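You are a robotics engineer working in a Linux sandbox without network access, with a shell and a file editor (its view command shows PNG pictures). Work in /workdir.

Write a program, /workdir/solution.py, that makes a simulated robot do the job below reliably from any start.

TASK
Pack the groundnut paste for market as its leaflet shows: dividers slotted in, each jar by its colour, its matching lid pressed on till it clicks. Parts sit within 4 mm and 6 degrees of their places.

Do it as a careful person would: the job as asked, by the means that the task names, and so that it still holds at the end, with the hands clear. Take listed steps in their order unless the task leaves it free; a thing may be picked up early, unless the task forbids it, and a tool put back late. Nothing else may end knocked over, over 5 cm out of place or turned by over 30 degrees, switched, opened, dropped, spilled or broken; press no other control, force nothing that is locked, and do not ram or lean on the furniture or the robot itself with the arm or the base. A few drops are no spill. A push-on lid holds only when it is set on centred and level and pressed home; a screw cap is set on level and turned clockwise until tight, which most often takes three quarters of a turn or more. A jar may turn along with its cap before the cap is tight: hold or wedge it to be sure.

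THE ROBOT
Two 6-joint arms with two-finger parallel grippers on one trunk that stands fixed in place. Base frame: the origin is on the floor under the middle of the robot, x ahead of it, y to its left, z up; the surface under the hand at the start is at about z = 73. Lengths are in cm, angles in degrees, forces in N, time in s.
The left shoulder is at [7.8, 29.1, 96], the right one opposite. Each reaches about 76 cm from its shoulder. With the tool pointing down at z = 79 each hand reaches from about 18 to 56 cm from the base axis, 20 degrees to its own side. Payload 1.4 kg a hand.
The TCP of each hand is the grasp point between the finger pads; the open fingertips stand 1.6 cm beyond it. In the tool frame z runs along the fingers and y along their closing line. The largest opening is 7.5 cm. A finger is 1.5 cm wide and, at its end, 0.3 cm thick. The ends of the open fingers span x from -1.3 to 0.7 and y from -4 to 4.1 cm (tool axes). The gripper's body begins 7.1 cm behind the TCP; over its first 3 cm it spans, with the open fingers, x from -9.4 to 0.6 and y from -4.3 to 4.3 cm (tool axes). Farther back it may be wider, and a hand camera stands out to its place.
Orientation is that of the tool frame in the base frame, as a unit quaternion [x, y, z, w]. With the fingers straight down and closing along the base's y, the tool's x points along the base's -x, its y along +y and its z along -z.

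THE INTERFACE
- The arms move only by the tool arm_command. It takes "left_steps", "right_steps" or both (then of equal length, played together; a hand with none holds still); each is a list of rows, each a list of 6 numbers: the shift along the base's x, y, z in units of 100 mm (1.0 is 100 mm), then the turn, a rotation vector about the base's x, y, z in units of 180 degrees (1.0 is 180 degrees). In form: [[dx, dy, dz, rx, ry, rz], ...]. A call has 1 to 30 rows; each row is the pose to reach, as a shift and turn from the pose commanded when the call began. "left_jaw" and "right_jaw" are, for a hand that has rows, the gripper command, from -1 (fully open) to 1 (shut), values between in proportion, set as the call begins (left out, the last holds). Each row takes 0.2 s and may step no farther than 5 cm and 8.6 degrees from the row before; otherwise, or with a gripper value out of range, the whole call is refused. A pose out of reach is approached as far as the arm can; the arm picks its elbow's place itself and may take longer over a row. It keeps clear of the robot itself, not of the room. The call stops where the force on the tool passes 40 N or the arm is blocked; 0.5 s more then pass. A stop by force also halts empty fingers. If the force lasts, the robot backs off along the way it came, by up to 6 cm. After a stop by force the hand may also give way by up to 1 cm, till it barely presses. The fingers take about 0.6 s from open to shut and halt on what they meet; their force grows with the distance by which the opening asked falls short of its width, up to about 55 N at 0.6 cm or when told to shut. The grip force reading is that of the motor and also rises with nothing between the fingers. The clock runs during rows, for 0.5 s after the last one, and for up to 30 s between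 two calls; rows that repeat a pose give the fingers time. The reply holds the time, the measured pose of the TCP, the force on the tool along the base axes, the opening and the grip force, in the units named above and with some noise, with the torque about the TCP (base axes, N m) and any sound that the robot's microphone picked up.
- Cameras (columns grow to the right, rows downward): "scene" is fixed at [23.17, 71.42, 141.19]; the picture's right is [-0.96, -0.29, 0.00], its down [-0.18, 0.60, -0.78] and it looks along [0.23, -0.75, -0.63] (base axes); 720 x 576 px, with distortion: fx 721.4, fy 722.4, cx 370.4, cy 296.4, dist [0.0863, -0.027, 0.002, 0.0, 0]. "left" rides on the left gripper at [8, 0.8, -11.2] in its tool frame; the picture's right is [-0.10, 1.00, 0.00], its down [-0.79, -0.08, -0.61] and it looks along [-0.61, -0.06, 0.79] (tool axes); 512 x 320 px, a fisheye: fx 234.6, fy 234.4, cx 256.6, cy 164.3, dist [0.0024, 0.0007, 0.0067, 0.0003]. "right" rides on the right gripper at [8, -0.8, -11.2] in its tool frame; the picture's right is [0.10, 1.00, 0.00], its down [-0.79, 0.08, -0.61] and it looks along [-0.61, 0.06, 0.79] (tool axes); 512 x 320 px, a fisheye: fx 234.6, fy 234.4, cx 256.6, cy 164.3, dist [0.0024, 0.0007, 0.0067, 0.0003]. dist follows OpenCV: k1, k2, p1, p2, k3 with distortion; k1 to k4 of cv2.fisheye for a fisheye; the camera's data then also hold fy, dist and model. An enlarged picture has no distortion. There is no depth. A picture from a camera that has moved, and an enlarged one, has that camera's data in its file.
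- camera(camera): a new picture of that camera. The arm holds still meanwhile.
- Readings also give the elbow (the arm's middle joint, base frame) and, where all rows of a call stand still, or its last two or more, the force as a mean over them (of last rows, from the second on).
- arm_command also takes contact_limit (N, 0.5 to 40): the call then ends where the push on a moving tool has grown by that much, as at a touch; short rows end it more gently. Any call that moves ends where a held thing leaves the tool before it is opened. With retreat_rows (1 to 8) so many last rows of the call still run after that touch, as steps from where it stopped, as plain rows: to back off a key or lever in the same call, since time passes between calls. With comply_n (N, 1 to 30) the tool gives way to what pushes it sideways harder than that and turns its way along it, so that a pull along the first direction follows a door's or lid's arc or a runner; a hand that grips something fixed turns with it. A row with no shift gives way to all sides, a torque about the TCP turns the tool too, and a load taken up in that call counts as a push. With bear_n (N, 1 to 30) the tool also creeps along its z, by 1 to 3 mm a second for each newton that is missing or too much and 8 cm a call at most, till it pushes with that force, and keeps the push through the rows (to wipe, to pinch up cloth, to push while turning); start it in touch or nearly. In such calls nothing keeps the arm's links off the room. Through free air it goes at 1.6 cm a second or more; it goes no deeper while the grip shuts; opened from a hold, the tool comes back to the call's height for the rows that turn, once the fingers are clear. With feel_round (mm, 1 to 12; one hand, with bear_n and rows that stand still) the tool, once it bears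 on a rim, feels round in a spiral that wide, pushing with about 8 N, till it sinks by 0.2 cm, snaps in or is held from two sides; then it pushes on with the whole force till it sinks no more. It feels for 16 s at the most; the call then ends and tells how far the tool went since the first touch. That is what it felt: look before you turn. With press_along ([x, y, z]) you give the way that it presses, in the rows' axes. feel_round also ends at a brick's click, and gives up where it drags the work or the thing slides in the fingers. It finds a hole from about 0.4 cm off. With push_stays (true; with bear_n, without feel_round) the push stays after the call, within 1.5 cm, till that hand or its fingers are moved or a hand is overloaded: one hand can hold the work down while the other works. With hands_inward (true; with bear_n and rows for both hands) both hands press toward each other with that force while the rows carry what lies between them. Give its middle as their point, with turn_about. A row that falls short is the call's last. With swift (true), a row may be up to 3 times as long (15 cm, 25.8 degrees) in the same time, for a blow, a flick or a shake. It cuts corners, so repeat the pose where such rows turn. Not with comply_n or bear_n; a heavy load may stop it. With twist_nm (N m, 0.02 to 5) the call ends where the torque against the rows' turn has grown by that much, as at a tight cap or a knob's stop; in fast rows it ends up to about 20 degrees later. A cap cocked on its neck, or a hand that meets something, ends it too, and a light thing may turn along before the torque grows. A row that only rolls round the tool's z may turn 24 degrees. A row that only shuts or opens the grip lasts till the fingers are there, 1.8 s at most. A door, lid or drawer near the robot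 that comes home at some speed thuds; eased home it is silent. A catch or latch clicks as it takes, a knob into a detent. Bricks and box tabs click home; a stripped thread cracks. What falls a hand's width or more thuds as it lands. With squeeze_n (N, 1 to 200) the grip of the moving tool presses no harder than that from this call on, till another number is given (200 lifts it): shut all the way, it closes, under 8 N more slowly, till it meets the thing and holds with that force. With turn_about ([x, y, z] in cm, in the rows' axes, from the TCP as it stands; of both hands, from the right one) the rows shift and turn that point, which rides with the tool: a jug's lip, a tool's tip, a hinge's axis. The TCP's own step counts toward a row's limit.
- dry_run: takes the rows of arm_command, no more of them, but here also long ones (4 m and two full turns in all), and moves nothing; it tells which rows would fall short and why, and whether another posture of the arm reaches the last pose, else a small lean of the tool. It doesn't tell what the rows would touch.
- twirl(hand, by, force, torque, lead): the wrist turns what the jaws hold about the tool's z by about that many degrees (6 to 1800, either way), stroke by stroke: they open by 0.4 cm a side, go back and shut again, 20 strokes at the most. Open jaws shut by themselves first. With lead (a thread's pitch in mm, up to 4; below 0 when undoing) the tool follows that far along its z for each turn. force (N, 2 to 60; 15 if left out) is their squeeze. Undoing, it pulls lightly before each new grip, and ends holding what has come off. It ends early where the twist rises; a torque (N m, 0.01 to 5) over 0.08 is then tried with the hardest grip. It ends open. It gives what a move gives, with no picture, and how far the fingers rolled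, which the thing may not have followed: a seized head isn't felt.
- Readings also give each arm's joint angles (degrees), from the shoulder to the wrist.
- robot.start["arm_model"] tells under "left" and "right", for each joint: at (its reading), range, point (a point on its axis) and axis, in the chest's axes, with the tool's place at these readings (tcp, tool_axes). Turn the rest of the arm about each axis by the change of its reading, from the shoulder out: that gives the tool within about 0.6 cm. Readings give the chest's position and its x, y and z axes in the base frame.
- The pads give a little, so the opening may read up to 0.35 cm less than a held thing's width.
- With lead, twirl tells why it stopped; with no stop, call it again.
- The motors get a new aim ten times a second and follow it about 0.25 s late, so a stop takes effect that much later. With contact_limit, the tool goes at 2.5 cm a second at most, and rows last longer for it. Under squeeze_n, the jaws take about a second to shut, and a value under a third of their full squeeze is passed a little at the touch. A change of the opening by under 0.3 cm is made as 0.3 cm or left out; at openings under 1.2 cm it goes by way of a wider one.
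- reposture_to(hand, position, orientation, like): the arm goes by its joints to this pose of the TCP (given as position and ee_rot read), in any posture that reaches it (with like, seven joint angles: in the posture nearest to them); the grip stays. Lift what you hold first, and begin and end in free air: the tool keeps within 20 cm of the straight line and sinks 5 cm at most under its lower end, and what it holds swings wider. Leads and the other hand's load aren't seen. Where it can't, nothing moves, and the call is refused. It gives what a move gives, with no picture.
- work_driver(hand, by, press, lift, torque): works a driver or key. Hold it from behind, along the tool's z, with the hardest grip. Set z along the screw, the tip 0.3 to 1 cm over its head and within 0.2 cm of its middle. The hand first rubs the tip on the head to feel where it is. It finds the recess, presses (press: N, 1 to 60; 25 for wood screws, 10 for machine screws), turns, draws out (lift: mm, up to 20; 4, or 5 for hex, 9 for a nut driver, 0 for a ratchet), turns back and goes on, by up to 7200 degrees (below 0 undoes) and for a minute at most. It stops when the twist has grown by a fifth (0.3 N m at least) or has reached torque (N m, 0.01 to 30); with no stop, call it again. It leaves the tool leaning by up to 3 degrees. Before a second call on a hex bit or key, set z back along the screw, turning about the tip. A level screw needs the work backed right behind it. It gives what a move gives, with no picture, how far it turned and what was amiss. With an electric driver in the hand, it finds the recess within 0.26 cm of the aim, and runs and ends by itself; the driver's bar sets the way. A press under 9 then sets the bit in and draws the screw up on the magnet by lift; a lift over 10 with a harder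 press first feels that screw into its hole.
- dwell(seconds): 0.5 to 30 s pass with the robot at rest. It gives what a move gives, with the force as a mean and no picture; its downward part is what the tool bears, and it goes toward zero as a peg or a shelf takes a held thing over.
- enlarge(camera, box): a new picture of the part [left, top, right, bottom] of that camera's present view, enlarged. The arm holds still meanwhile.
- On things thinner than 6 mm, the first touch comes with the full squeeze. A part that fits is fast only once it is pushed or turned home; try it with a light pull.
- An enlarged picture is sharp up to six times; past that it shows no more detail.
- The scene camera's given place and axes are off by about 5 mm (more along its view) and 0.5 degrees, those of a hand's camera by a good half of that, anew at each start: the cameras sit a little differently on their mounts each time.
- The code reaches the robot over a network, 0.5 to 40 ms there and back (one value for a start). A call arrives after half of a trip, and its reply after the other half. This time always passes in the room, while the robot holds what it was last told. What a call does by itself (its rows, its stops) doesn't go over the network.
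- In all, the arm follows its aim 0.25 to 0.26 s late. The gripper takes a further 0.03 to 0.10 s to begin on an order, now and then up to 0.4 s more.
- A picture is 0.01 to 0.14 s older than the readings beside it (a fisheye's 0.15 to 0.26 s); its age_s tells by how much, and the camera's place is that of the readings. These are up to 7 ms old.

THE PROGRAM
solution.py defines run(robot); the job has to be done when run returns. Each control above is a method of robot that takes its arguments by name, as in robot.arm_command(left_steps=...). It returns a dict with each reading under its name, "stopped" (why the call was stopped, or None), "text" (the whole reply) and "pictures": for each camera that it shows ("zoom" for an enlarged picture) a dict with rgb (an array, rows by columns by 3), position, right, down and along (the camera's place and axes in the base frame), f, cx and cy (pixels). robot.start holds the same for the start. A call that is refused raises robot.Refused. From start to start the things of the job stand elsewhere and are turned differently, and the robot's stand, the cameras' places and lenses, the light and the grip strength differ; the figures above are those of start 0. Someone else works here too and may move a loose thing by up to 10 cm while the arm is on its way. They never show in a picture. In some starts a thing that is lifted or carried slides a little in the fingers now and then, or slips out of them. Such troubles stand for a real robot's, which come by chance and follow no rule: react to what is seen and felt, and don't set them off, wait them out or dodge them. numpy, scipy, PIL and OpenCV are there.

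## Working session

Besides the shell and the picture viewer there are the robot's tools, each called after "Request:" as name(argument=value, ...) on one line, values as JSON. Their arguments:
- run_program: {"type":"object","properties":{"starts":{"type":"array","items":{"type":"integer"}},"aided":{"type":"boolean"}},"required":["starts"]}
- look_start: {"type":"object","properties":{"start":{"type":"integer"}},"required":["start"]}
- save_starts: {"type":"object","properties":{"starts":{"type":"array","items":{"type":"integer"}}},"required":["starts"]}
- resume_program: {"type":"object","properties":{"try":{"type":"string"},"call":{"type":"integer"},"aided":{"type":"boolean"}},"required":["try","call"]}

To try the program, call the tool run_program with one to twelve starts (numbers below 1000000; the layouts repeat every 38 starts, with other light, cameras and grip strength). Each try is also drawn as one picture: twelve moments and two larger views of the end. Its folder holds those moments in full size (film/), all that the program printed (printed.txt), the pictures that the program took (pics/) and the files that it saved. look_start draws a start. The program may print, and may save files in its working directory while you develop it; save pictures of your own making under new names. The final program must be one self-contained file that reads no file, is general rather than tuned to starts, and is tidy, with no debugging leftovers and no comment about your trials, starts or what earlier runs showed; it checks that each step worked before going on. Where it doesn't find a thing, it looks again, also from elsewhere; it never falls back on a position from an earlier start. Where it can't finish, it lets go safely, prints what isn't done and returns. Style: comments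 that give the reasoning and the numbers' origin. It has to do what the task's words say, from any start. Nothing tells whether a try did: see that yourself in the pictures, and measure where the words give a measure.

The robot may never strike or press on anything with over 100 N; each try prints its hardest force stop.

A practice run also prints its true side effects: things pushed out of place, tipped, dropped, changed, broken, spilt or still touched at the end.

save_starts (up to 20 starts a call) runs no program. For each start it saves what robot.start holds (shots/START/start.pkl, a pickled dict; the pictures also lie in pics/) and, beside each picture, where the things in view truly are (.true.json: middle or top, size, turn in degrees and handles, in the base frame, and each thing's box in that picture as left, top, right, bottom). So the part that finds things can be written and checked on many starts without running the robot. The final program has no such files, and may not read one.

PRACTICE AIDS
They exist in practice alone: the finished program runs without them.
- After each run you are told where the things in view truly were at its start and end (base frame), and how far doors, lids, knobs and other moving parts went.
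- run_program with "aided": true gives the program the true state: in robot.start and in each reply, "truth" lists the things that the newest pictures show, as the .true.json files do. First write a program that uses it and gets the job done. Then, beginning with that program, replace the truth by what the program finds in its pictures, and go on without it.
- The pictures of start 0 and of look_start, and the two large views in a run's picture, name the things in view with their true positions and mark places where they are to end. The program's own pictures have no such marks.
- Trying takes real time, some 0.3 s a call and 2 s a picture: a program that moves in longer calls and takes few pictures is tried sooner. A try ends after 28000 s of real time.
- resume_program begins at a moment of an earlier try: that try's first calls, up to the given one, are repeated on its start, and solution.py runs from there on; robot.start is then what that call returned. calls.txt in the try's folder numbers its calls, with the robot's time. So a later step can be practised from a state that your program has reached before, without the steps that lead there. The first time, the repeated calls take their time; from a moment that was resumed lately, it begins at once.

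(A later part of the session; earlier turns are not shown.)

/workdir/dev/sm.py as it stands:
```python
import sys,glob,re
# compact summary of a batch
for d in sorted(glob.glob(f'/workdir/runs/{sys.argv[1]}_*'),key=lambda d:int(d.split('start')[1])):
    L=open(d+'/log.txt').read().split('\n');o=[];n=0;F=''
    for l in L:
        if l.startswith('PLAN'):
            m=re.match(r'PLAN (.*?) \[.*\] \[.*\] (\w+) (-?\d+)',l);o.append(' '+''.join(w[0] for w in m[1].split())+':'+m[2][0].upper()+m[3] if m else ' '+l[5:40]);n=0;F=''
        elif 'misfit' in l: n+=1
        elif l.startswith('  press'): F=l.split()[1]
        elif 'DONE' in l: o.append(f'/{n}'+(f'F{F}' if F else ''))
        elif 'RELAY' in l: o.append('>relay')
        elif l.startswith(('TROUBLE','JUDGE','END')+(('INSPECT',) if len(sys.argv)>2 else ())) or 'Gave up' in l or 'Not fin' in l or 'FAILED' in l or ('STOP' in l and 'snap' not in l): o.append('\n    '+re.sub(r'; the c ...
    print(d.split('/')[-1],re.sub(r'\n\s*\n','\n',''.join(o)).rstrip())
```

Request:
run_program(starts=[0,1,4,5,8,10,12,14], aided=true)

```text
start 0: the program crashed; ended at 1689 s after 899 calls; force stops 0; side effects: none; picture: runs/050_start0/film.png
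truly, at the start (base frame, cm): market crate middle [51.3, 2.2, 75.3], turned -89.0 degrees; long divider middle [37.0, 2.7, 75.6], turned -72.0 degrees; short divider middle [29.0, 0.0, 75.6], turned -72.0 degrees; short divider middle [33.0, 1.4, 75.6], turned -72.0 degrees; smooth paste jar middle [61.7, 19.0, 76.1], turned -107.0 degrees; smooth paste jar middle [51.1, 30.3, 76.1], turned 172.0 degrees; smooth paste jar middle [37.3, 16.7, 76.1], turned -86.0 degrees; crunchy paste jar middle [63.3, 27.7, 76.1], turned 46.0 degrees; crunchy paste jar middle [51.9, 17.4, 76.1], turned -91.0 degrees; crunchy paste jar middle [39.0, 26.3, 76.1], turned -55.0 degrees; jar lid middle [61.2, -25.3, 73.8], turned 93.0 degrees; jar lid middle [53.5, -14.3, 73.8], turned -56.0 degrees; jar lid middle [38.3, -29.6, 73.8], turned -174.0 degrees; jar lid middle [63.3, -14.6, 73.8], turned 36.0 degrees; jar lid middle [46.6, -25.4, 73.8], turned 96.0 degrees; jar lid middle [36.2, -14.7, 73.8], turned -122.0 degrees
truly, at the end (base frame, cm): market crate middle [51.4, 2.0, 75.3], turned -90.0 degrees; long divider middle [51.5, 1.9, 75.6], turned -90.0 degrees; short divider middle [51.4, -1.4, 75.6], turned 0.0 degrees; short divider middle [51.5, 5.2, 75.6], turned 0.0 degrees; smooth paste jar middle [61.7, 19.0, 76.1], turned -107.0 degrees; smooth paste jar middle [51.1, 30.3, 76.1], turned 172.0 degrees; smooth paste jar middle [37.3, 16.7, 76.1], turned -86.0 degrees; crunchy paste jar middle [63.3, 27.7, 76.1], turned 46.0 degrees; crunchy paste jar middle [54.8, 8.5, 78.3], turned -139.0 degrees; crunchy paste jar middle [39.0, 26.3, 76.1], turned -55.0 degrees; jar lid middle [61.2, -25.3, 73.8], turned 93.0 degrees; jar lid middle [53.5, -14.3, 73.8], turned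 -56.0 degrees; jar lid middle [38.3, -29.6, 73.8], turned -174.0 degrees; jar lid middle [63.3, -14.6, 73.8], turned 36.0 degrees; jar lid middle [46.6, -25.4, 73.8], turned 96.0 degrees; jar lid middle [36.2, -14.7, 73.8], turned -122.0 degrees
Trouble: dropped.
Trouble: the red jar on its side is not where it was.
Trouble: the red jar on its side is not where it was.
Trouble: the red jar on its side is not where it was.
Trouble: the red jar on its side is not where it was.
Trouble: the red jar on its side is not where it was.
Trouble: the red jar on its side is not where it was.
Trouble: the red jar on its side is not where it was.
Trouble: the red jar on its side is not where it was.
Trouble: the red jar on its side is not where it was.
Trouble: the red jar on its side is not where it was.
Trouble: the red jar on its side is not where it was.
Gave up on the step of the red jars. Not done: red jars, yellow jars
Traceback (most recent call last):
  File "solution.py", line 2746, in run
    judge(robot)
    ~~~~~^^^^^^^
  File "solution.py", line 2737, in judge
    e=min((p-s[:3,3] for st in STEPS if st[0]==k for s in st[2]),key=norm)
ValueError: min() iterable argument is empty

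start 1: the program crashed; ended at 1324 s after 675 calls; force stops 1, the hardest at 46 N; side effects: none; picture: runs/050_start1/film.png
truly, at the start (base frame, cm): market crate middle [51.5, -8.5, 75.3], turned -90.0 degrees; long divider middle [38.1, -6.8, 75.6], turned -104.0 degrees; short divider middle [29.9, -4.8, 75.6], turned -104.0 degrees; short divider middle [34.0, -5.8, 75.6], turned -104.0 degrees; smooth paste jar middle [56.3, 7.3, 76.1], turned -15.0 degrees; smooth paste jar middle [47.0, 16.6, 76.1], turned -83.0 degrees; smooth paste jar middle [36.6, 7.9, 76.1], turned 12.0 degrees; crunchy paste jar middle [65.2, 14.3, 76.1], turned -107.0 degrees; crunchy paste jar middle [46.9, 9.1, 76.1], turned 95.0 degrees; crunchy paste jar middle [38.3, 17.9, 76.1], turned -64.0 degrees; jar lid middle [68.7, -39.6, 73.8], turned 142.0 degrees; jar lid middle [48.1, -24.1, 73.8], turned 166.0 degrees; jar lid middle [32.3, -34.4, 73.8], turned 100.0 degrees; jar lid middle [60.2, -25.8, 73.8], turned 70.0 degrees; jar lid middle [56.2, -36.2, 73.8], turned 14.0 degrees; jar lid middle [36.0, -22.2, 73.8], turned 1.0 degrees
truly, at the end (base frame, cm): market crate middle [57.0, -14.9, 75.3], turned -95.0 degrees; long divider middle [57.0, -14.8, 75.6], turned -95.0 degrees; short divider middle [57.3, -11.5, 75.6], turned 175.0 degrees; short divider middle [56.8, -18.1, 75.6], turned 175.0 degrees; smooth paste jar middle [54.5, -7.7, 76.9], turned -13.0 degrees; smooth paste jar middle [53.3, -21.0, 76.9], turned -119.0 degrees; smooth paste jar middle [53.4, -14.5, 76.9], turned 34.0 degrees; crunchy paste jar middle [60.8, -8.6, 76.9], turned -140.0 degrees; crunchy paste jar middle [60.3, -15.1, 76.9], turned 94.0 degrees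; crunchy paste jar middle [59.9, -21.4, 76.9], turned -110.0 degrees; jar lid middle [68.7, -39.6, 73.8], turned 142.0 degrees; jar lid middle [46.9, -27.0, 73.8], turned 161.0 degrees; jar lid middle [32.3, -34.4, 73.8], turned 100.0 degrees; jar lid middle [60.5, -28.7, 73.8], turned 60.0 degrees; jar lid middle [56.2, -36.2, 73.8], turned 14.0 degrees; jar lid middle [36.0, -22.2, 73.8], turned 1.0 degrees
Trouble: the left arm was stopped: stopped in row 11 (left hand): the force on the tool passed its limit at 46 N (the readings are from after the stop); the commanded pose is now the measured one.
Trouble: the right arm was stopped: out of reach.
Trouble: the crate is not where it was.
Trouble: the crate is not where it was.
Trouble: the crate is not where it was.
Trouble: the yellow jar is not where it was.
The crate is packed.
Traceback (most recent call last):
  File "solution.py", line 2746, in run
    judge(robot)
    ~~~~~^^^^^^^
  File "solution.py", line 2737, in judge
    e=min((p-s[:3,3] for st in STEPS if st[0]==k for s in st[2]),key=norm)
ValueError: min() iterable argument is empty

start 4: the program crashed; ended at 2097 s after 1048 calls; force stops 2, the hardest at 66 N; side effects: none; picture: runs/050_start4/film.png
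truly, at the start (base frame, cm): market crate middle [46.5, 11.5, 75.3], turned -90.0 degrees; long divider middle [34.4, 13.2, 75.6], turned -102.0 degrees; short divider middle [26.1, 14.9, 75.6], turned -102.0 degrees; short divider middle [30.2, 14.1, 75.6], turned -102.0 degrees; smooth paste jar middle [58.6, 28.1, 76.1], turned 115.0 degrees; smooth paste jar middle [44.8, 36.9, 76.1], turned -91.0 degrees; smooth paste jar middle [36.3, 29.0, 76.1], turned -64.0 degrees; crunchy paste jar middle [54.1, 36.6, 76.1], turned -106.0 degrees; crunchy paste jar middle [49.4, 28.3, 76.1], turned -14.0 degrees; crunchy paste jar middle [26.1, 28.3, 76.1], turned -68.0 degrees; jar lid middle [64.5, -18.6, 73.8], turned 176.0 degrees; jar lid middle [53.2, -9.3, 73.8], turned -47.0 degrees; jar lid middle [24.2, -10.8, 73.8], turned -23.0 degrees; jar lid middle [59.1, 2.6, 73.8], turned -121.0 degrees; jar lid middle [43.0, -11.2, 73.8], turned 36.0 degrees; jar lid middle [29.0, -2.3, 73.8], turned 78.0 degrees
truly, at the end (base frame, cm): market crate middle [47.8, 8.0, 75.3], turned -94.0 degrees; long divider middle [47.9, 8.0, 75.6], turned -94.0 degrees; short divider middle [48.2, 11.4, 75.6], turned -4.0 degrees; short divider middle [47.7, 4.7, 75.6], turned -4.0 degrees; smooth paste jar middle [44.8, 15.0, 76.9], turned 66.0 degrees; smooth paste jar middle [33.0, -5.2, 75.6], turned -142.0 degrees; smooth paste jar middle [44.9, 8.6, 76.9], turned -131.0 degrees; crunchy paste jar middle [50.8, 1.2, 76.9], turned -149.0 degrees; crunchy paste jar middle [51.1, 8.0, 76.9], turned -47.0 degrees; crunchy paste jar middle [51.6, 14.3, 76.9], turned 153.0 degrees; jar lid middle [64.5, -18.6, 73.8], turned 176.0 degrees; jar lid middle [53.2, -9.3, 73.8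], turned -47.0 degrees; jar lid middle [24.2, -10.8, 73.8], turned -23.0 degrees; jar lid middle [59.4, -3.6, 73.8], turned -126.0 degrees; jar lid middle [43.0, -11.2, 73.8], turned 36.0 degrees; jar lid middle [27.0, -0.3, 73.8], turned 78.0 degrees
Trouble: dropped.
Trouble: the red jar is not where it was.
Trouble: dropped.
Trouble: the left arm was stopped: stopped in row 11 (left hand): the force on the tool passed its limit at 64 N (the readings are from after the stop); the commanded pose is now the measured one.
Trouble: the crate has moved by 6 cm and 7 degrees.
Trouble: dropped.
Trouble: the left arm was stopped: stopped in row 11 (left hand): the force on the tool passed its limit at 66 N (the readings are from after the stop); the commanded pose is now the measured one.
Trouble: the yellow jar does not enter its cell.
Trouble: the yellow jar sticks 1.5 cm over its place.
Trouble: the yellow jar sticks 2.7 cm over its place.
Trouble: the yellow jar does not enter its cell.
Trouble: the yellow jar does not enter its cell.
Trouble: the yellow jar does not enter its cell.
Trouble: the yellow jar does not enter its cell.
Trouble: the yellow jar does not enter its cell.
Trouble: the yellow jar does not enter its cell.
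Trouble: the yellow jar does not enter its cell.
Gave up on the step of the yellow jars. Not done: yellow jars
Traceback (most recent call last):
  File "solution.py", line 2746, in run
    judge(robot)
    ~~~~~^^^^^^^
  File "solution.py", line 2737, in judge
    e=min((p-s[:3,3] for st in STEPS if st[0]==k for s in st[2]),key=norm)
ValueError: min() iterable argument is empty

start 5: the program crashed; ended at 1691 s after 876 calls; force stops 2, the hardest at 59 N; side effects: none; picture: runs/050_start5/film.png
truly, at the start (base frame, cm): market crate middle [51.5, 11.5, 75.3], turned -90.0 degrees; long divider middle [39.1, 12.9, 75.6], turned -102.0 degrees; short divider middle [30.9, 14.7, 75.6], turned -102.0 degrees; short divider middle [35.0, 13.8, 75.6], turned -102.0 degrees; smooth paste jar middle [64.4, 24.3, 76.1], turned -116.0 degrees; smooth paste jar middle [49.5, 36.9, 76.1], turned -85.0 degrees; smooth paste jar middle [38.6, 27.5, 76.1], turned -88.0 degrees; crunchy paste jar middle [58.6, 34.0, 76.1], turned -145.0 degrees; crunchy paste jar middle [47.4, 28.5, 76.1], turned -72.0 degrees; crunchy paste jar middle [37.5, 35.5, 76.1], turned -109.0 degrees; jar lid middle [62.8, -13.7, 73.8], turned -1.0 degrees; jar lid middle [51.5, -8.3, 73.8], turned -63.0 degrees; jar lid middle [36.0, -16.7, 73.8], turned -104.0 degrees; jar lid middle [62.9, -5.5, 73.8], turned -85.0 degrees; jar lid middle [49.3, -19.4, 73.8], turned 155.0 degrees; jar lid middle [34.8, -5.3, 73.8], turned 40.0 degrees
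truly, at the end (base frame, cm): market crate middle [45.9, 9.7, 76.2], turned -97.0 degrees; long divider middle [46.0, 9.7, 76.5], turned -97.0 degrees; short divider middle [45.7, 6.4, 76.5], turned -7.0 degrees; short divider middle [46.4, 13.0, 76.5], turned -7.0 degrees; smooth paste jar middle [42.4, 3.4, 78.2], turned -152.0 degrees; smooth paste jar middle [43.2, 9.7, 78.1], turned -127.0 degrees; smooth paste jar middle [35.3, 24.1, 75.7], turned -2.0 degrees; crunchy paste jar middle [49.6, 9.5, 77.3], turned 167.0 degrees; crunchy paste jar middle [48.9, 2.8, 77.3], turned -116.0 degrees; crunchy paste jar middle [50.4, 15.9, 77.3], turned -160.0 degrees; jar lid middle [62.8, -13.7, 73.8], turned -1.0 degrees; jar lid middle [51.5, -8.3, 73.8], turned -63.0 degrees; jar lid middle [36.0, -16.7, 73.8], turned -104.0 degrees; jar lid middle [62.9, -5.5, 73.8], turned -85.0 degrees; jar lid middle [49.3, -19.4, 73.8], turned 155.0 degrees; jar lid middle [34.8, -5.3, 73.8], turned 40.0 degrees
Trouble: a move was refused: row 29 steps farther than a row can; nothing moved.
Trouble: the left arm was stopped: stopped in row 10 (left hand): the force on the tool passed its limit at 53 N (the readings are from after the stop); the commanded pose is now the measured one.
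Trouble: the left arm was stopped: stopped in row 11 (left hand): the force on the tool passed its limit at 59 N (the readings are from after the stop); the commanded pose is now the measured one.
Trouble: the yellow jar sticks 1.4 cm over its place.
Trouble: the yellow jar sticks 1.5 cm over its place.
Trouble: the yellow jar sticks 1.4 cm over its place.
Trouble: the yellow jar sticks 1.1 cm over its place.
Trouble: dropped.
Trouble: the yellow jar on its side is not where it was.
Trouble: the yellow jar is not where it was.
Trouble: the left arm was stopped: stopped in row 1 (left hand): the held thing left the tool; the commanded pose is now the measured one.
Trouble: the yellow jar is not where it was.
Trouble: the yellow jar on its head is not where it was.
Trouble: the fingers closed to 6.72 cm on the yellow jar on its head.
Gave up on the step of the yellow jars. Not done: yellow jars
Traceback (most recent call last):
  File "solution.py", line 2746, in run
    judge(robot)
    ~~~~~^^^^^^^
  File "solution.py", line 2737, in judge
    e=min((p-s[:3,3] for st in STEPS if st[0]==k for s in st[2]),key=norm)
ValueError: min() iterable argument is empty

start 8: the program crashed; ended at 1350 s after 676 calls; force stops 1, the hardest at 48 N; side effects: none; picture: runs/050_start8/film.png
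truly, at the start (base frame, cm): market crate middle [45.1, 11.8, 75.3], turned -89.0 degrees; long divider middle [31.8, 11.1, 75.6], turned -70.0 degrees; short divider middle [23.9, 8.3, 75.6], turned -70.0 degrees; short divider middle [27.9, 9.7, 75.6], turned -70.0 degrees; smooth paste jar middle [59.0, 28.4, 76.1], turned 62.0 degrees; smooth paste jar middle [48.6, 37.6, 76.1], turned 139.0 degrees; smooth paste jar middle [31.6, 27.3, 76.1], turned 69.0 degrees; crunchy paste jar middle [58.9, 38.4, 76.1], turned -4.0 degrees; crunchy paste jar middle [48.3, 28.4, 76.1], turned 99.0 degrees; crunchy paste jar middle [29.7, 36.4, 76.1], turned 159.0 degrees; jar lid middle [58.0, -17.8, 73.8], turned 120.0 degrees; jar lid middle [46.6, -5.6, 73.8], turned 3.0 degrees; jar lid middle [30.3, -16.8, 73.8], turned 14.0 degrees; jar lid middle [59.7, -8.6, 73.8], turned 159.0 degrees; jar lid middle [47.5, -15.2, 73.8], turned 127.0 degrees; jar lid middle [37.5, -7.6, 73.8], turned 15.0 degrees
truly, at the end (base frame, cm): market crate middle [50.4, 7.2, 75.3], turned -98.0 degrees; long divider middle [50.3, 7.2, 75.6], turned -98.0 degrees; short divider middle [49.9, 4.0, 75.6], turned 172.0 degrees; short divider middle [50.8, 10.4, 75.6], turned -8.0 degrees; smooth paste jar middle [59.0, 28.4, 76.1], turned 62.0 degrees; smooth paste jar middle [48.8, 37.6, 76.1], turned 140.0 degrees; smooth paste jar middle [25.5, 25.3, 76.1], turned 84.0 degrees; crunchy paste jar middle [53.9, 6.7, 76.9], turned -36.0 degrees; crunchy paste jar middle [43.1, 28.1, 76.1], turned 52.0 degrees; crunchy paste jar middle [54.7, 13.5, 76.9], turned 118.0 degrees; jar lid middle [58.0, -17.8, 73.8], turned 120.0 degrees; jar lid middle [46.6, -5.9, 73.8], turned 2.0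 degrees; jar lid middle [30.3, -16.8, 73.8], turned 14.0 degrees; jar lid middle [59.7, -8.6, 73.8], turned 159.0 degrees; jar lid middle [47.5, -15.2, 73.8], turned 127.0 degrees; jar lid middle [37.5, -7.6, 73.8], turned 15.0 degrees
Trouble: dropped.
Trouble: the left arm was stopped: stopped in row 11 (left hand): the force on the tool passed its limit at 48 N (the readings are from after the stop); the commanded pose is now the measured one.
Trouble: the crate is not where it was.
Trouble: the crate is not where it was.
Trouble: the left arm was stopped: out of reach.
Trouble: the red jar sticks 2.0 cm over its place.
Trouble: the red jar sticks 2.0 cm over its place.
Trouble: the red jar sticks 3.0 cm over its place.
Trouble: the crate is not where it was.
Trouble: the crate is not where it was.
Trouble: dropped.
Trouble: dropped.
Gave up on the step of the red jars. Not done: red jars, yellow jars
Traceback (most recent call last):
  File "solution.py", line 2746, in run
    judge(robot)
    ~~~~~^^^^^^^
  File "solution.py", line 2737, in judge
    e=min((p-s[:3,3] for st in STEPS if st[0]==k for s in st[2]),key=norm)
ValueError: min() iterable argument is empty

start 10: the program crashed; ended at 1091 s after 569 calls; force stops 2, the hardest at 47 N; side effects: none; picture: runs/050_start10/film.png
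truly, at the start (base frame, cm): market crate middle [49.6, 5.0, 75.3], turned -92.0 degrees; long divider middle [38.0, 7.1, 75.6], turned -85.0 degrees; short divider middle [29.6, 6.4, 75.6], turned -85.0 degrees; short divider middle [33.8, 6.7, 75.6], turned -85.0 degrees; smooth paste jar middle [62.3, 22.0, 76.1], turned -110.0 degrees; smooth paste jar middle [54.2, 31.8, 76.1], turned -79.0 degrees; smooth paste jar middle [38.7, 23.4, 76.1], turned 3.0 degrees; crunchy paste jar middle [62.9, 31.5, 76.1], turned 50.0 degrees; crunchy paste jar middle [53.5, 22.8, 76.1], turned -75.0 degrees; crunchy paste jar middle [30.1, 24.6, 76.1], turned -44.0 degrees; jar lid middle [70.8, -19.0, 73.8], turned 98.0 degrees; jar lid middle [48.6, -11.5, 73.8], turned 6.0 degrees; jar lid middle [32.3, -17.4, 73.8], turned 98.0 degrees; jar lid middle [57.6, -12.1, 73.8], turned 159.0 degrees; jar lid middle [50.6, -22.1, 73.8], turned -30.0 degrees; jar lid middle [33.7, -7.6, 73.8], turned 5.0 degrees
truly, at the end (base frame, cm): market crate middle [47.5, 7.0, 75.3], turned -79.0 degrees; long divider middle [47.4, 7.0, 75.6], turned -79.0 degrees; short divider middle [46.9, 10.2, 75.6], turned 11.0 degrees; short divider middle [48.1, 3.8, 75.6], turned 10.0 degrees; smooth paste jar middle [62.3, 22.0, 76.1], turned -110.0 degrees; smooth paste jar middle [54.2, 31.8, 76.1], turned -79.0 degrees; smooth paste jar middle [32.1, 23.2, 75.6], turned 54.0 degrees; crunchy paste jar middle [52.2, 1.2, 76.9], turned 15.0 degrees; crunchy paste jar middle [43.7, 25.0, 75.7], turned -99.0 degrees; crunchy paste jar middle [51.0, 7.3, 76.9], turned -111.0 degrees; jar lid middle [70.8, -19.0, 73.8], turned 98.0 degrees; jar lid middle [48.6, -11.5, 73.8], turned 6.0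 degrees; jar lid middle [32.3, -17.4, 73.8], turned 98.0 degrees; jar lid middle [57.6, -12.1, 73.8], turned 159.0 degrees; jar lid middle [50.6, -22.1, 73.8], turned -30.0 degrees; jar lid middle [33.7, -7.6, 73.8], turned 5.0 degrees
Trouble: the left arm was stopped: stopped in row 12 (left hand): the force on the tool passed its limit at 40 N (the readings are from after the stop); the commanded pose is now the measured one.
Trouble: the left arm was stopped: out of reach.
Trouble: the left arm was stopped: out of reach.
Trouble: the left arm was stopped: out of reach.
Trouble: the left arm was stopped: out of reach.
Trouble: the left arm was stopped: out of reach.
Trouble: the left arm was stopped: out of reach.
Trouble: the red jar sticks 1.8 cm over its place.
Trouble: the red jar sticks 2.8 cm over its place.
Trouble: the crate is not where it was.
Trouble: the crate is not where it was.
Trouble: the crate is not where it was.
Gave up on the step of the red jars. Not done: red jars, yellow jars
Traceback (most recent call last):
  File "solution.py", line 2746, in run
    judge(robot)
    ~~~~~^^^^^^^
  File "solution.py", line 2737, in judge
    e=min((p-s[:3,3] for st in STEPS if st[0]==k for s in st[2]),key=norm)
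ValueError: min() iterable argument is empty

start 12: the program crashed; ended at 1386 s after 700 calls; force stops 3, the hardest at 63 N; side effects: none; picture: runs/050_start12/film.png
truly, at the start (base frame, cm): market crate middle [51.5, 11.2, 75.3], turned -89.0 degrees; long divider middle [36.2, 8.5, 75.6], turned -93.0 degrees; short divider middle [27.8, 8.8, 75.6], turned -93.0 degrees; short divider middle [32.0, 8.6, 75.6], turned -93.0 degrees; smooth paste jar middle [60.8, 29.6, 76.1], turned -168.0 degrees; smooth paste jar middle [49.8, 36.2, 76.1], turned -82.0 degrees; smooth paste jar middle [38.0, 28.5, 76.1], turned -88.0 degrees; crunchy paste jar middle [61.4, 39.0, 76.1], turned 52.0 degrees; crunchy paste jar middle [49.7, 27.6, 76.1], turned -84.0 degrees; crunchy paste jar middle [41.5, 37.1, 76.1], turned -62.0 degrees; jar lid middle [64.0, -15.4, 73.8], turned -3.0 degrees; jar lid middle [43.6, -8.3, 73.8], turned -6.0 degrees; jar lid middle [35.1, -19.6, 73.8], turned 72.0 degrees; jar lid middle [63.9, -6.8, 73.8], turned -44.0 degrees; jar lid middle [46.8, -18.9, 73.8], turned -60.0 degrees; jar lid middle [35.2, -7.8, 73.8], turned -109.0 degrees
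truly, at the end (base frame, cm): market crate middle [55.3, 9.4, 75.3], turned -79.0 degrees; long divider middle [55.3, 9.3, 75.6], turned -79.0 degrees; short divider middle [54.7, 12.6, 75.6], turned 10.0 degrees; short divider middle [56.0, 6.1, 75.6], turned 11.0 degrees; smooth paste jar middle [53.0, 2.4, 76.9], turned 162.0 degrees; smooth paste jar middle [45.7, -0.7, 76.1], turned -117.0 degrees; smooth paste jar middle [50.4, 15.5, 76.9], turned -116.0 degrees; crunchy paste jar middle [59.9, 3.6, 76.9], turned 20.0 degrees; crunchy paste jar middle [58.5, 10.0, 76.9], turned -51.0 degrees; crunchy paste jar middle [57.1, 16.6, 76.9], turned -94.0 degrees; jar lid middle [64.0, -15.4, 73.8], turned -3.0 degrees; jar lid middle [43.6, -8.3, 73.8], turned -6.0 degrees; jar lid middle [35.1, -19.6, 73.8], turned 72.0 degrees; jar lid middle [63.9, -6.8, 73.8], turned -44.0 degrees; jar lid middle [46.8, -18.9, 73.8], turned -60.0 degrees; jar lid middle [35.2, -7.8, 73.8], turned -109.0 degrees
Trouble: the left arm was stopped: stopped in row 12 (left hand): the force on the tool passed its limit at 49 N (the readings are from after the stop); the commanded pose is now the measured one.
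Trouble: the left arm was stopped: stopped in row 11 (left hand): the force on the tool passed its limit at 63 N (the readings are from after the stop); the commanded pose is now the measured one.
Trouble: the yellow jar does not enter its cell.
Trouble: the yellow jar sticks 2.2 cm over its place.
Trouble: the yellow jar sticks 0.9 cm over its place.
Trouble: the yellow jar sticks 1.1 cm over its place.
Trouble: the yellow jar sticks 1.4 cm over its place.
Trouble: the yellow jar sticks 1.5 cm over its place.
Trouble: the yellow jar sticks 1.6 cm over its place.
Trouble: the yellow jar sticks 1.8 cm over its place.
Trouble: the yellow jar sticks 1.6 cm over its place.
Trouble: the yellow jar sticks 1.6 cm over its place.
Trouble: the yellow jar sticks 1.6 cm over its place.
Gave up on the step of the yellow jars. Not done: yellow jars
Traceback (most recent call last):
  File "solution.py", line 2746, in run
    judge(robot)
    ~~~~~^^^^^^^
  File "solution.py", line 2737, in judge
    e=min((p-s[:3,3] for st in STEPS if st[0]==k for s in st[2]),key=norm)
ValueError: min() iterable argument is empty

start 14: the program crashed; ended at 1935 s after 1006 calls; force stops 5, the hardest at 54 N; side effects: none; picture: runs/050_start14/film.png
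truly, at the start (base frame, cm): market crate middle [48.9, 12.5, 75.3], turned -89.0 degrees; long divider middle [33.0, 11.1, 75.6], turned -60.0 degrees; short divider middle [25.7, 7.0, 75.6], turned -60.0 degrees; short divider middle [29.3, 9.0, 75.6], turned -60.0 degrees; smooth paste jar middle [53.5, 28.3, 76.1], turned -110.0 degrees; smooth paste jar middle [43.6, 37.9, 76.1], turned 19.0 degrees; smooth paste jar middle [32.8, 29.8, 76.1], turned -137.0 degrees; crunchy paste jar middle [53.2, 37.3, 76.1], turned 28.0 degrees; crunchy paste jar middle [45.3, 29.0, 76.1], turned -86.0 degrees; crunchy paste jar middle [28.7, 40.7, 76.1], turned -117.0 degrees; jar lid middle [58.7, -16.8, 73.8], turned 150.0 degrees; jar lid middle [48.2, -7.3, 73.8], turned -103.0 degrees; jar lid middle [24.7, -5.8, 73.8], turned -5.0 degrees; jar lid middle [59.2, -5.8, 73.8], turned -31.0 degrees; jar lid middle [35.6, -15.8, 73.8], turned -88.0 degrees; jar lid middle [34.9, -7.7, 73.8], turned -101.0 degrees
truly, at the end (base frame, cm): market crate middle [49.1, 9.5, 75.3], turned -68.0 degrees; long divider middle [49.1, 9.5, 75.6], turned -68.0 degrees; short divider middle [50.4, 6.4, 75.6], turned 22.0 degrees; short divider middle [47.9, 12.6, 75.6], turned 22.0 degrees; smooth paste jar middle [37.2, 0.1, 77.9], turned -152.0 degrees; smooth paste jar middle [45.9, 8.7, 76.9], turned 7.0 degrees; smooth paste jar middle [38.1, 25.3, 76.1], turned -152.0 degrees; crunchy paste jar middle [49.5, 17.1, 76.9], turned 146.0 degrees; crunchy paste jar middle [51.9, 10.9, 76.9], turned -134.0 degrees; crunchy paste jar middle [54.4, 4.8, 76.9], turned 129.0 degrees; jar lid middle [58.7, -16.8, 73.8], turned 150.0 degrees; jar lid middle [48.2, -7.3, 73.8],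 turned -103.0 degrees; jar lid middle [24.7, -5.8, 73.8], turned -5.0 degrees; jar lid middle [59.2, -5.8, 73.8], turned -31.0 degrees; jar lid middle [35.6, -15.8, 73.8], turned -88.0 degrees; jar lid middle [35.2, -9.3, 73.8], turned -102.0 degrees
Trouble: a move was refused: row 20 steps farther than a row can; nothing moved.
Trouble: dropped.
Trouble: the red jar on its side can't be taken where it lies.
Trouble: dropped.
Trouble: the left arm was stopped: out of reach.
Trouble: the red jar sticks 1.5 cm over its place.
Trouble: the crate is not where it was.
Trouble: the crate is not where it was.
Trouble: a move was refused: row 22 steps farther than a row can; nothing moved.
Trouble: dropped.
Trouble: the left arm was stopped: stopped in row 12 (left hand): the force on the tool passed its limit at 54 N (the readings are from after the stop); the commanded pose is now the measured one.
Trouble: the crate has moved by 3 cm and 4 degrees.
Trouble: the crate has moved by 7 cm and 16 degrees.
Trouble: the yellow jar sticks 2.2 cm over its place.
Trouble: the yellow jar sticks 1.0 cm over its place.
Trouble: the crate is not where it was.
Trouble: the left arm was stopped: stopped in row 23 (left hand): the force on the tool passed its limit at 42 N (the readings are from after the stop); the commanded pose is now the measured one.
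Trouble: the left arm was stopped: stopped in row 24 (left hand): the force on the tool passed its limit at 40 N (the readings are from after the stop); the commanded pose is now the measured one.
Trouble: the left arm was stopped: stopped in row 23 (left hand): the force on the tool passed its limit at 42 N (the readings are from after the stop); the commanded pose is now the measured one.
Trouble: the crate is not where it was.
Gave up on the step of the yellow jars. Not done: yellow jars
Traceback (most recent call last):
  File "solution.py", line 2746, in run
    judge(robot)
    ~~~~~^^^^^^^
  File "solution.py", line 2737, in judge
    e=min((p-s[:3,3] for st in STEPS if st[0]==k for s in st[2]),key=norm)
ValueError: min() iterable argument is empty
```

```bash
cd /workdir/dev && python3 sm.py 050 | grep -v "sticks\|not enter" | sed 's/the readings are from after the stop//; s/<genexpr> [0-9]*//' | cut -c1-190 | awk '/^050/{n=0} n++<9'
```

```text
050_start0  ld:L26/5 sd:L19/5 sd:L12/6 rj:L26
    TROUBLE DROP 1 red jar 53. 11. 88. lean 0
    TROUBLE dropped deliver 2490 stand_in 2042 arrive 1922 travel 2773 call 192
    TROUBLE found j40. 26. 73. j64. 27. 73. f 71. -11.  78. true 54.8 8.5 78.3 59
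    TROUBLE the red jar on its side is not where it was  advance 2542 set_right 2389 size_up 2360 call 251
    TROUBLE found j40. 26. 73. j64. 27. 73. f 71. -11.  78. true 54.8 8.5 78.3 59
    TROUBLE the red jar on its side is not where it was  advance 2542 set_right 2389 size_up 2360 call 315
    TROUBLE found j40. 26. 73. j64. 27. 73. f 71. -11.  78. true 54.8 8.5 78.3 59
    TROUBLE the red jar on its side is not where it was  advance 2542 set_right 2389 size_up 2360 call 379
050_start1  ld:R12/26 sd:R12/5 sd:R12/5 rj:L37
    SOUND/STOP  stopped in row 11 left hand: the force on the tool passed its limit at 46 N  516.8 call 270
    TROUBLE the left arm was stopped: stopped in row 11 left hand: the force on the tool passed its limit at 46 N  travel 2767 glide 953 _p 2671 play 923 call 270
   /6 rj:R32
    TROUBLE the right arm was stopped: out of reach travel 2767 glide 953 _p 2671 play 923 call 316
    TROUBLE the crate is not where it was stand_in 2042 arrive 1923 look 1901 sight_crate 1126 call 322
    TROUBLE found c 60. -15.  73. l71. -4. 73. r34. -6. 73. true 48.9 -19.9 78.1 68
    TROUBLE the crate is not where it was deliver 2490 stand_in 2049 look 1901 sight_crate 1126 call 369
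    TROUBLE found c 60. -16.  73. l71. -4. 73. r34. -6. 73. true 51.5 -16.1 86.4 54
050_start4  ld:L12/5 sd:L12/6 sd:L12/9 rj:L12
    TROUBLE DROP 1 red jar 32. 23. 88. lean 0
    SOUND/STOP heard: thud None 430.8 call 222
    TROUBLE dropped deliver 2490 stand_in 2042 arrive 1922 travel 2773 call 223
    TROUBLE found j51. 27. 73. j55. 36. 73. j29. 22. 73. true 
    rj:L12/5 rj:L19
    TROUBLE the red jar is not where it was take 1773 grip 1726 look 1717 sight 1149 call 299
    TROUBLE found j51. 27. 73. j27. 31. 73. true 
    rj:L19/6 rj:L19
050_start5  ld:L12/8 sd:L12/6 sd:L12/8 rj:L19
    TROUBLE a move was refused: row 29 steps farther than a row can; nothing moved travel 2767 glide 953 _p 2671 play 915 call 215
   /5 rj:L19
    SOUND/STOP  stopped in row 10 left hand: the force on the tool passed its limit at 53 N  481.1 call 252
    TROUBLE the left arm was stopped: stopped in row 10 left hand: the force on the tool passed its limit at 53 N  travel 2767 glide 953 _p 2671 play 923 call 252
   /8 rj:L19/5 yj:L19
    SOUND/STOP  stopped in row 11 left hand: the force on the tool passed its limit at 59 N  664.2 call 348
    TROUBLE the left arm was stopped: stopped in row 11 left hand: the force on the tool passed its limit at 59 N  travel 2767 glide 953 _p 2671 play 923 call 348
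   /30 yj:L12
050_start8  ld:L12/5 sd:R26/6 sd:L12/5 rj:L12
    TROUBLE DROP 1 red jar 48. 27. 87. lean 0
    TROUBLE dropped deliver 2490 stand_in 2042 arrive 1922 travel 2773 call 193
    TROUBLE found j29. 37. 73. j58. 40. 73. f46. 29. 73. true 46.5 27.6 75.7 90
    suf:L20 rj:L19
    SOUND/STOP  stopped in row 11 left hand: the force on the tool passed its limit at 48 N  596.4 call 298
    TROUBLE the left arm was stopped: stopped in row 11 left hand: the force on the tool passed its limit at 48 N  travel 2767 glide 953 _p 2671 play 923 call 298
    TROUBLE the crate is not where it was  enter 1955 look 1901 sight_crate 1126 call 320
    TROUBLE found c46. 11. 73. l66. 14. 73. r28. 10. 73. true 37.6 13.2 86.8 56
050_start10  ld:L12/9 sd:L12/6 sd:L12/14 rj:L19/10 rj:L26/5 rj:L19
    SOUND/STOP  stopped in row 12 left hand: the force on the tool passed its limit at 40 N  643.1 call 338
    TROUBLE the left arm was stopped: stopped in row 12 left hand: the force on the tool passed its limit at 40 N  travel 2767 glide 953 _p 2671 play 923 call 338
    TROUBLE the left arm was stopped: out of reach recover 2568 ease 973 _p 2671 play 923 call 340
    TROUBLE the left arm was stopped: out of reach recover 2568 ease 973 _p 2671 play 923 call 342
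    TROUBLE the left arm was stopped: out of reach recover 2568 ease 973 _p 2671 play 923 call 344
    TROUBLE the left arm was stopped: out of reach recover 2568 ease 973 _p 2671 play 923 call 346
    TROUBLE the left arm was stopped: out of reach recover 2568 ease 973 _p 2671 play 923 call 348
    TROUBLE the left arm was stopped: out of reach recover 2568 ease 973 _p 2671 play 923 call 350
050_start12  ld:L19/6 sd:L12/5 sd:L12/8 rj:L26
    SOUND/STOP  stopped in row 12 left hand: the force on the tool passed its limit at 49 N  386.5 call 199
    TROUBLE the left arm was stopped: stopped in row 12 left hand: the force on the tool passed its limit at 49 N  travel 2767 glide 953 _p 2671 play 923 call 199
   /5 rj:L19/5 rj:L19/5 yj:L19/5 yj:L32/5 yj:L19
    SOUND/STOP  stopped in row 11 left hand: the force on the tool passed its limit at 63 N  763.4 call 395
    TROUBLE the left arm was stopped: stopped in row 11 left hand: the force on the tool passed its limit at 63 N  travel 2767 glide 953 _p 2671 play 923 call 395
    PRINT Gave up on the step of the yellow jars. Not done: yellow jars
    SOUND/STOP  stopped in row 16 left hand: the force on the tool passed its limit at 40 N  1372.9 call 694
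050_start14  ld:L12/14 sd:L5/6 sd:L12/6 rj:L26
    TROUBLE a move was refused: row 20 steps farther than a row can; nothing moved travel 2767 glide 953 _p 2671 play 915 call 229
   /5 rj:L12
    TROUBLE DROP 2 red jar 53. 28. 87. lean 0
    TROUBLE dropped deliver 2490 stand_in 2042 arrive 1922 travel 2773 call 271
    TROUBLE found j43. 31. 73. f47. 27. 73. true 47.0 26.3 75.7 90
    TROUBLE the red jar on its side cant be taken where it lies pack 2585  advance 2542 set_right 2394 call 302
    TROUBLE found j43. 31. 73. f47. 27. 73. true 47.0 26.3 75.7 90
    suf:L-12 suf:L36 suf:L-20 rj:L19
```

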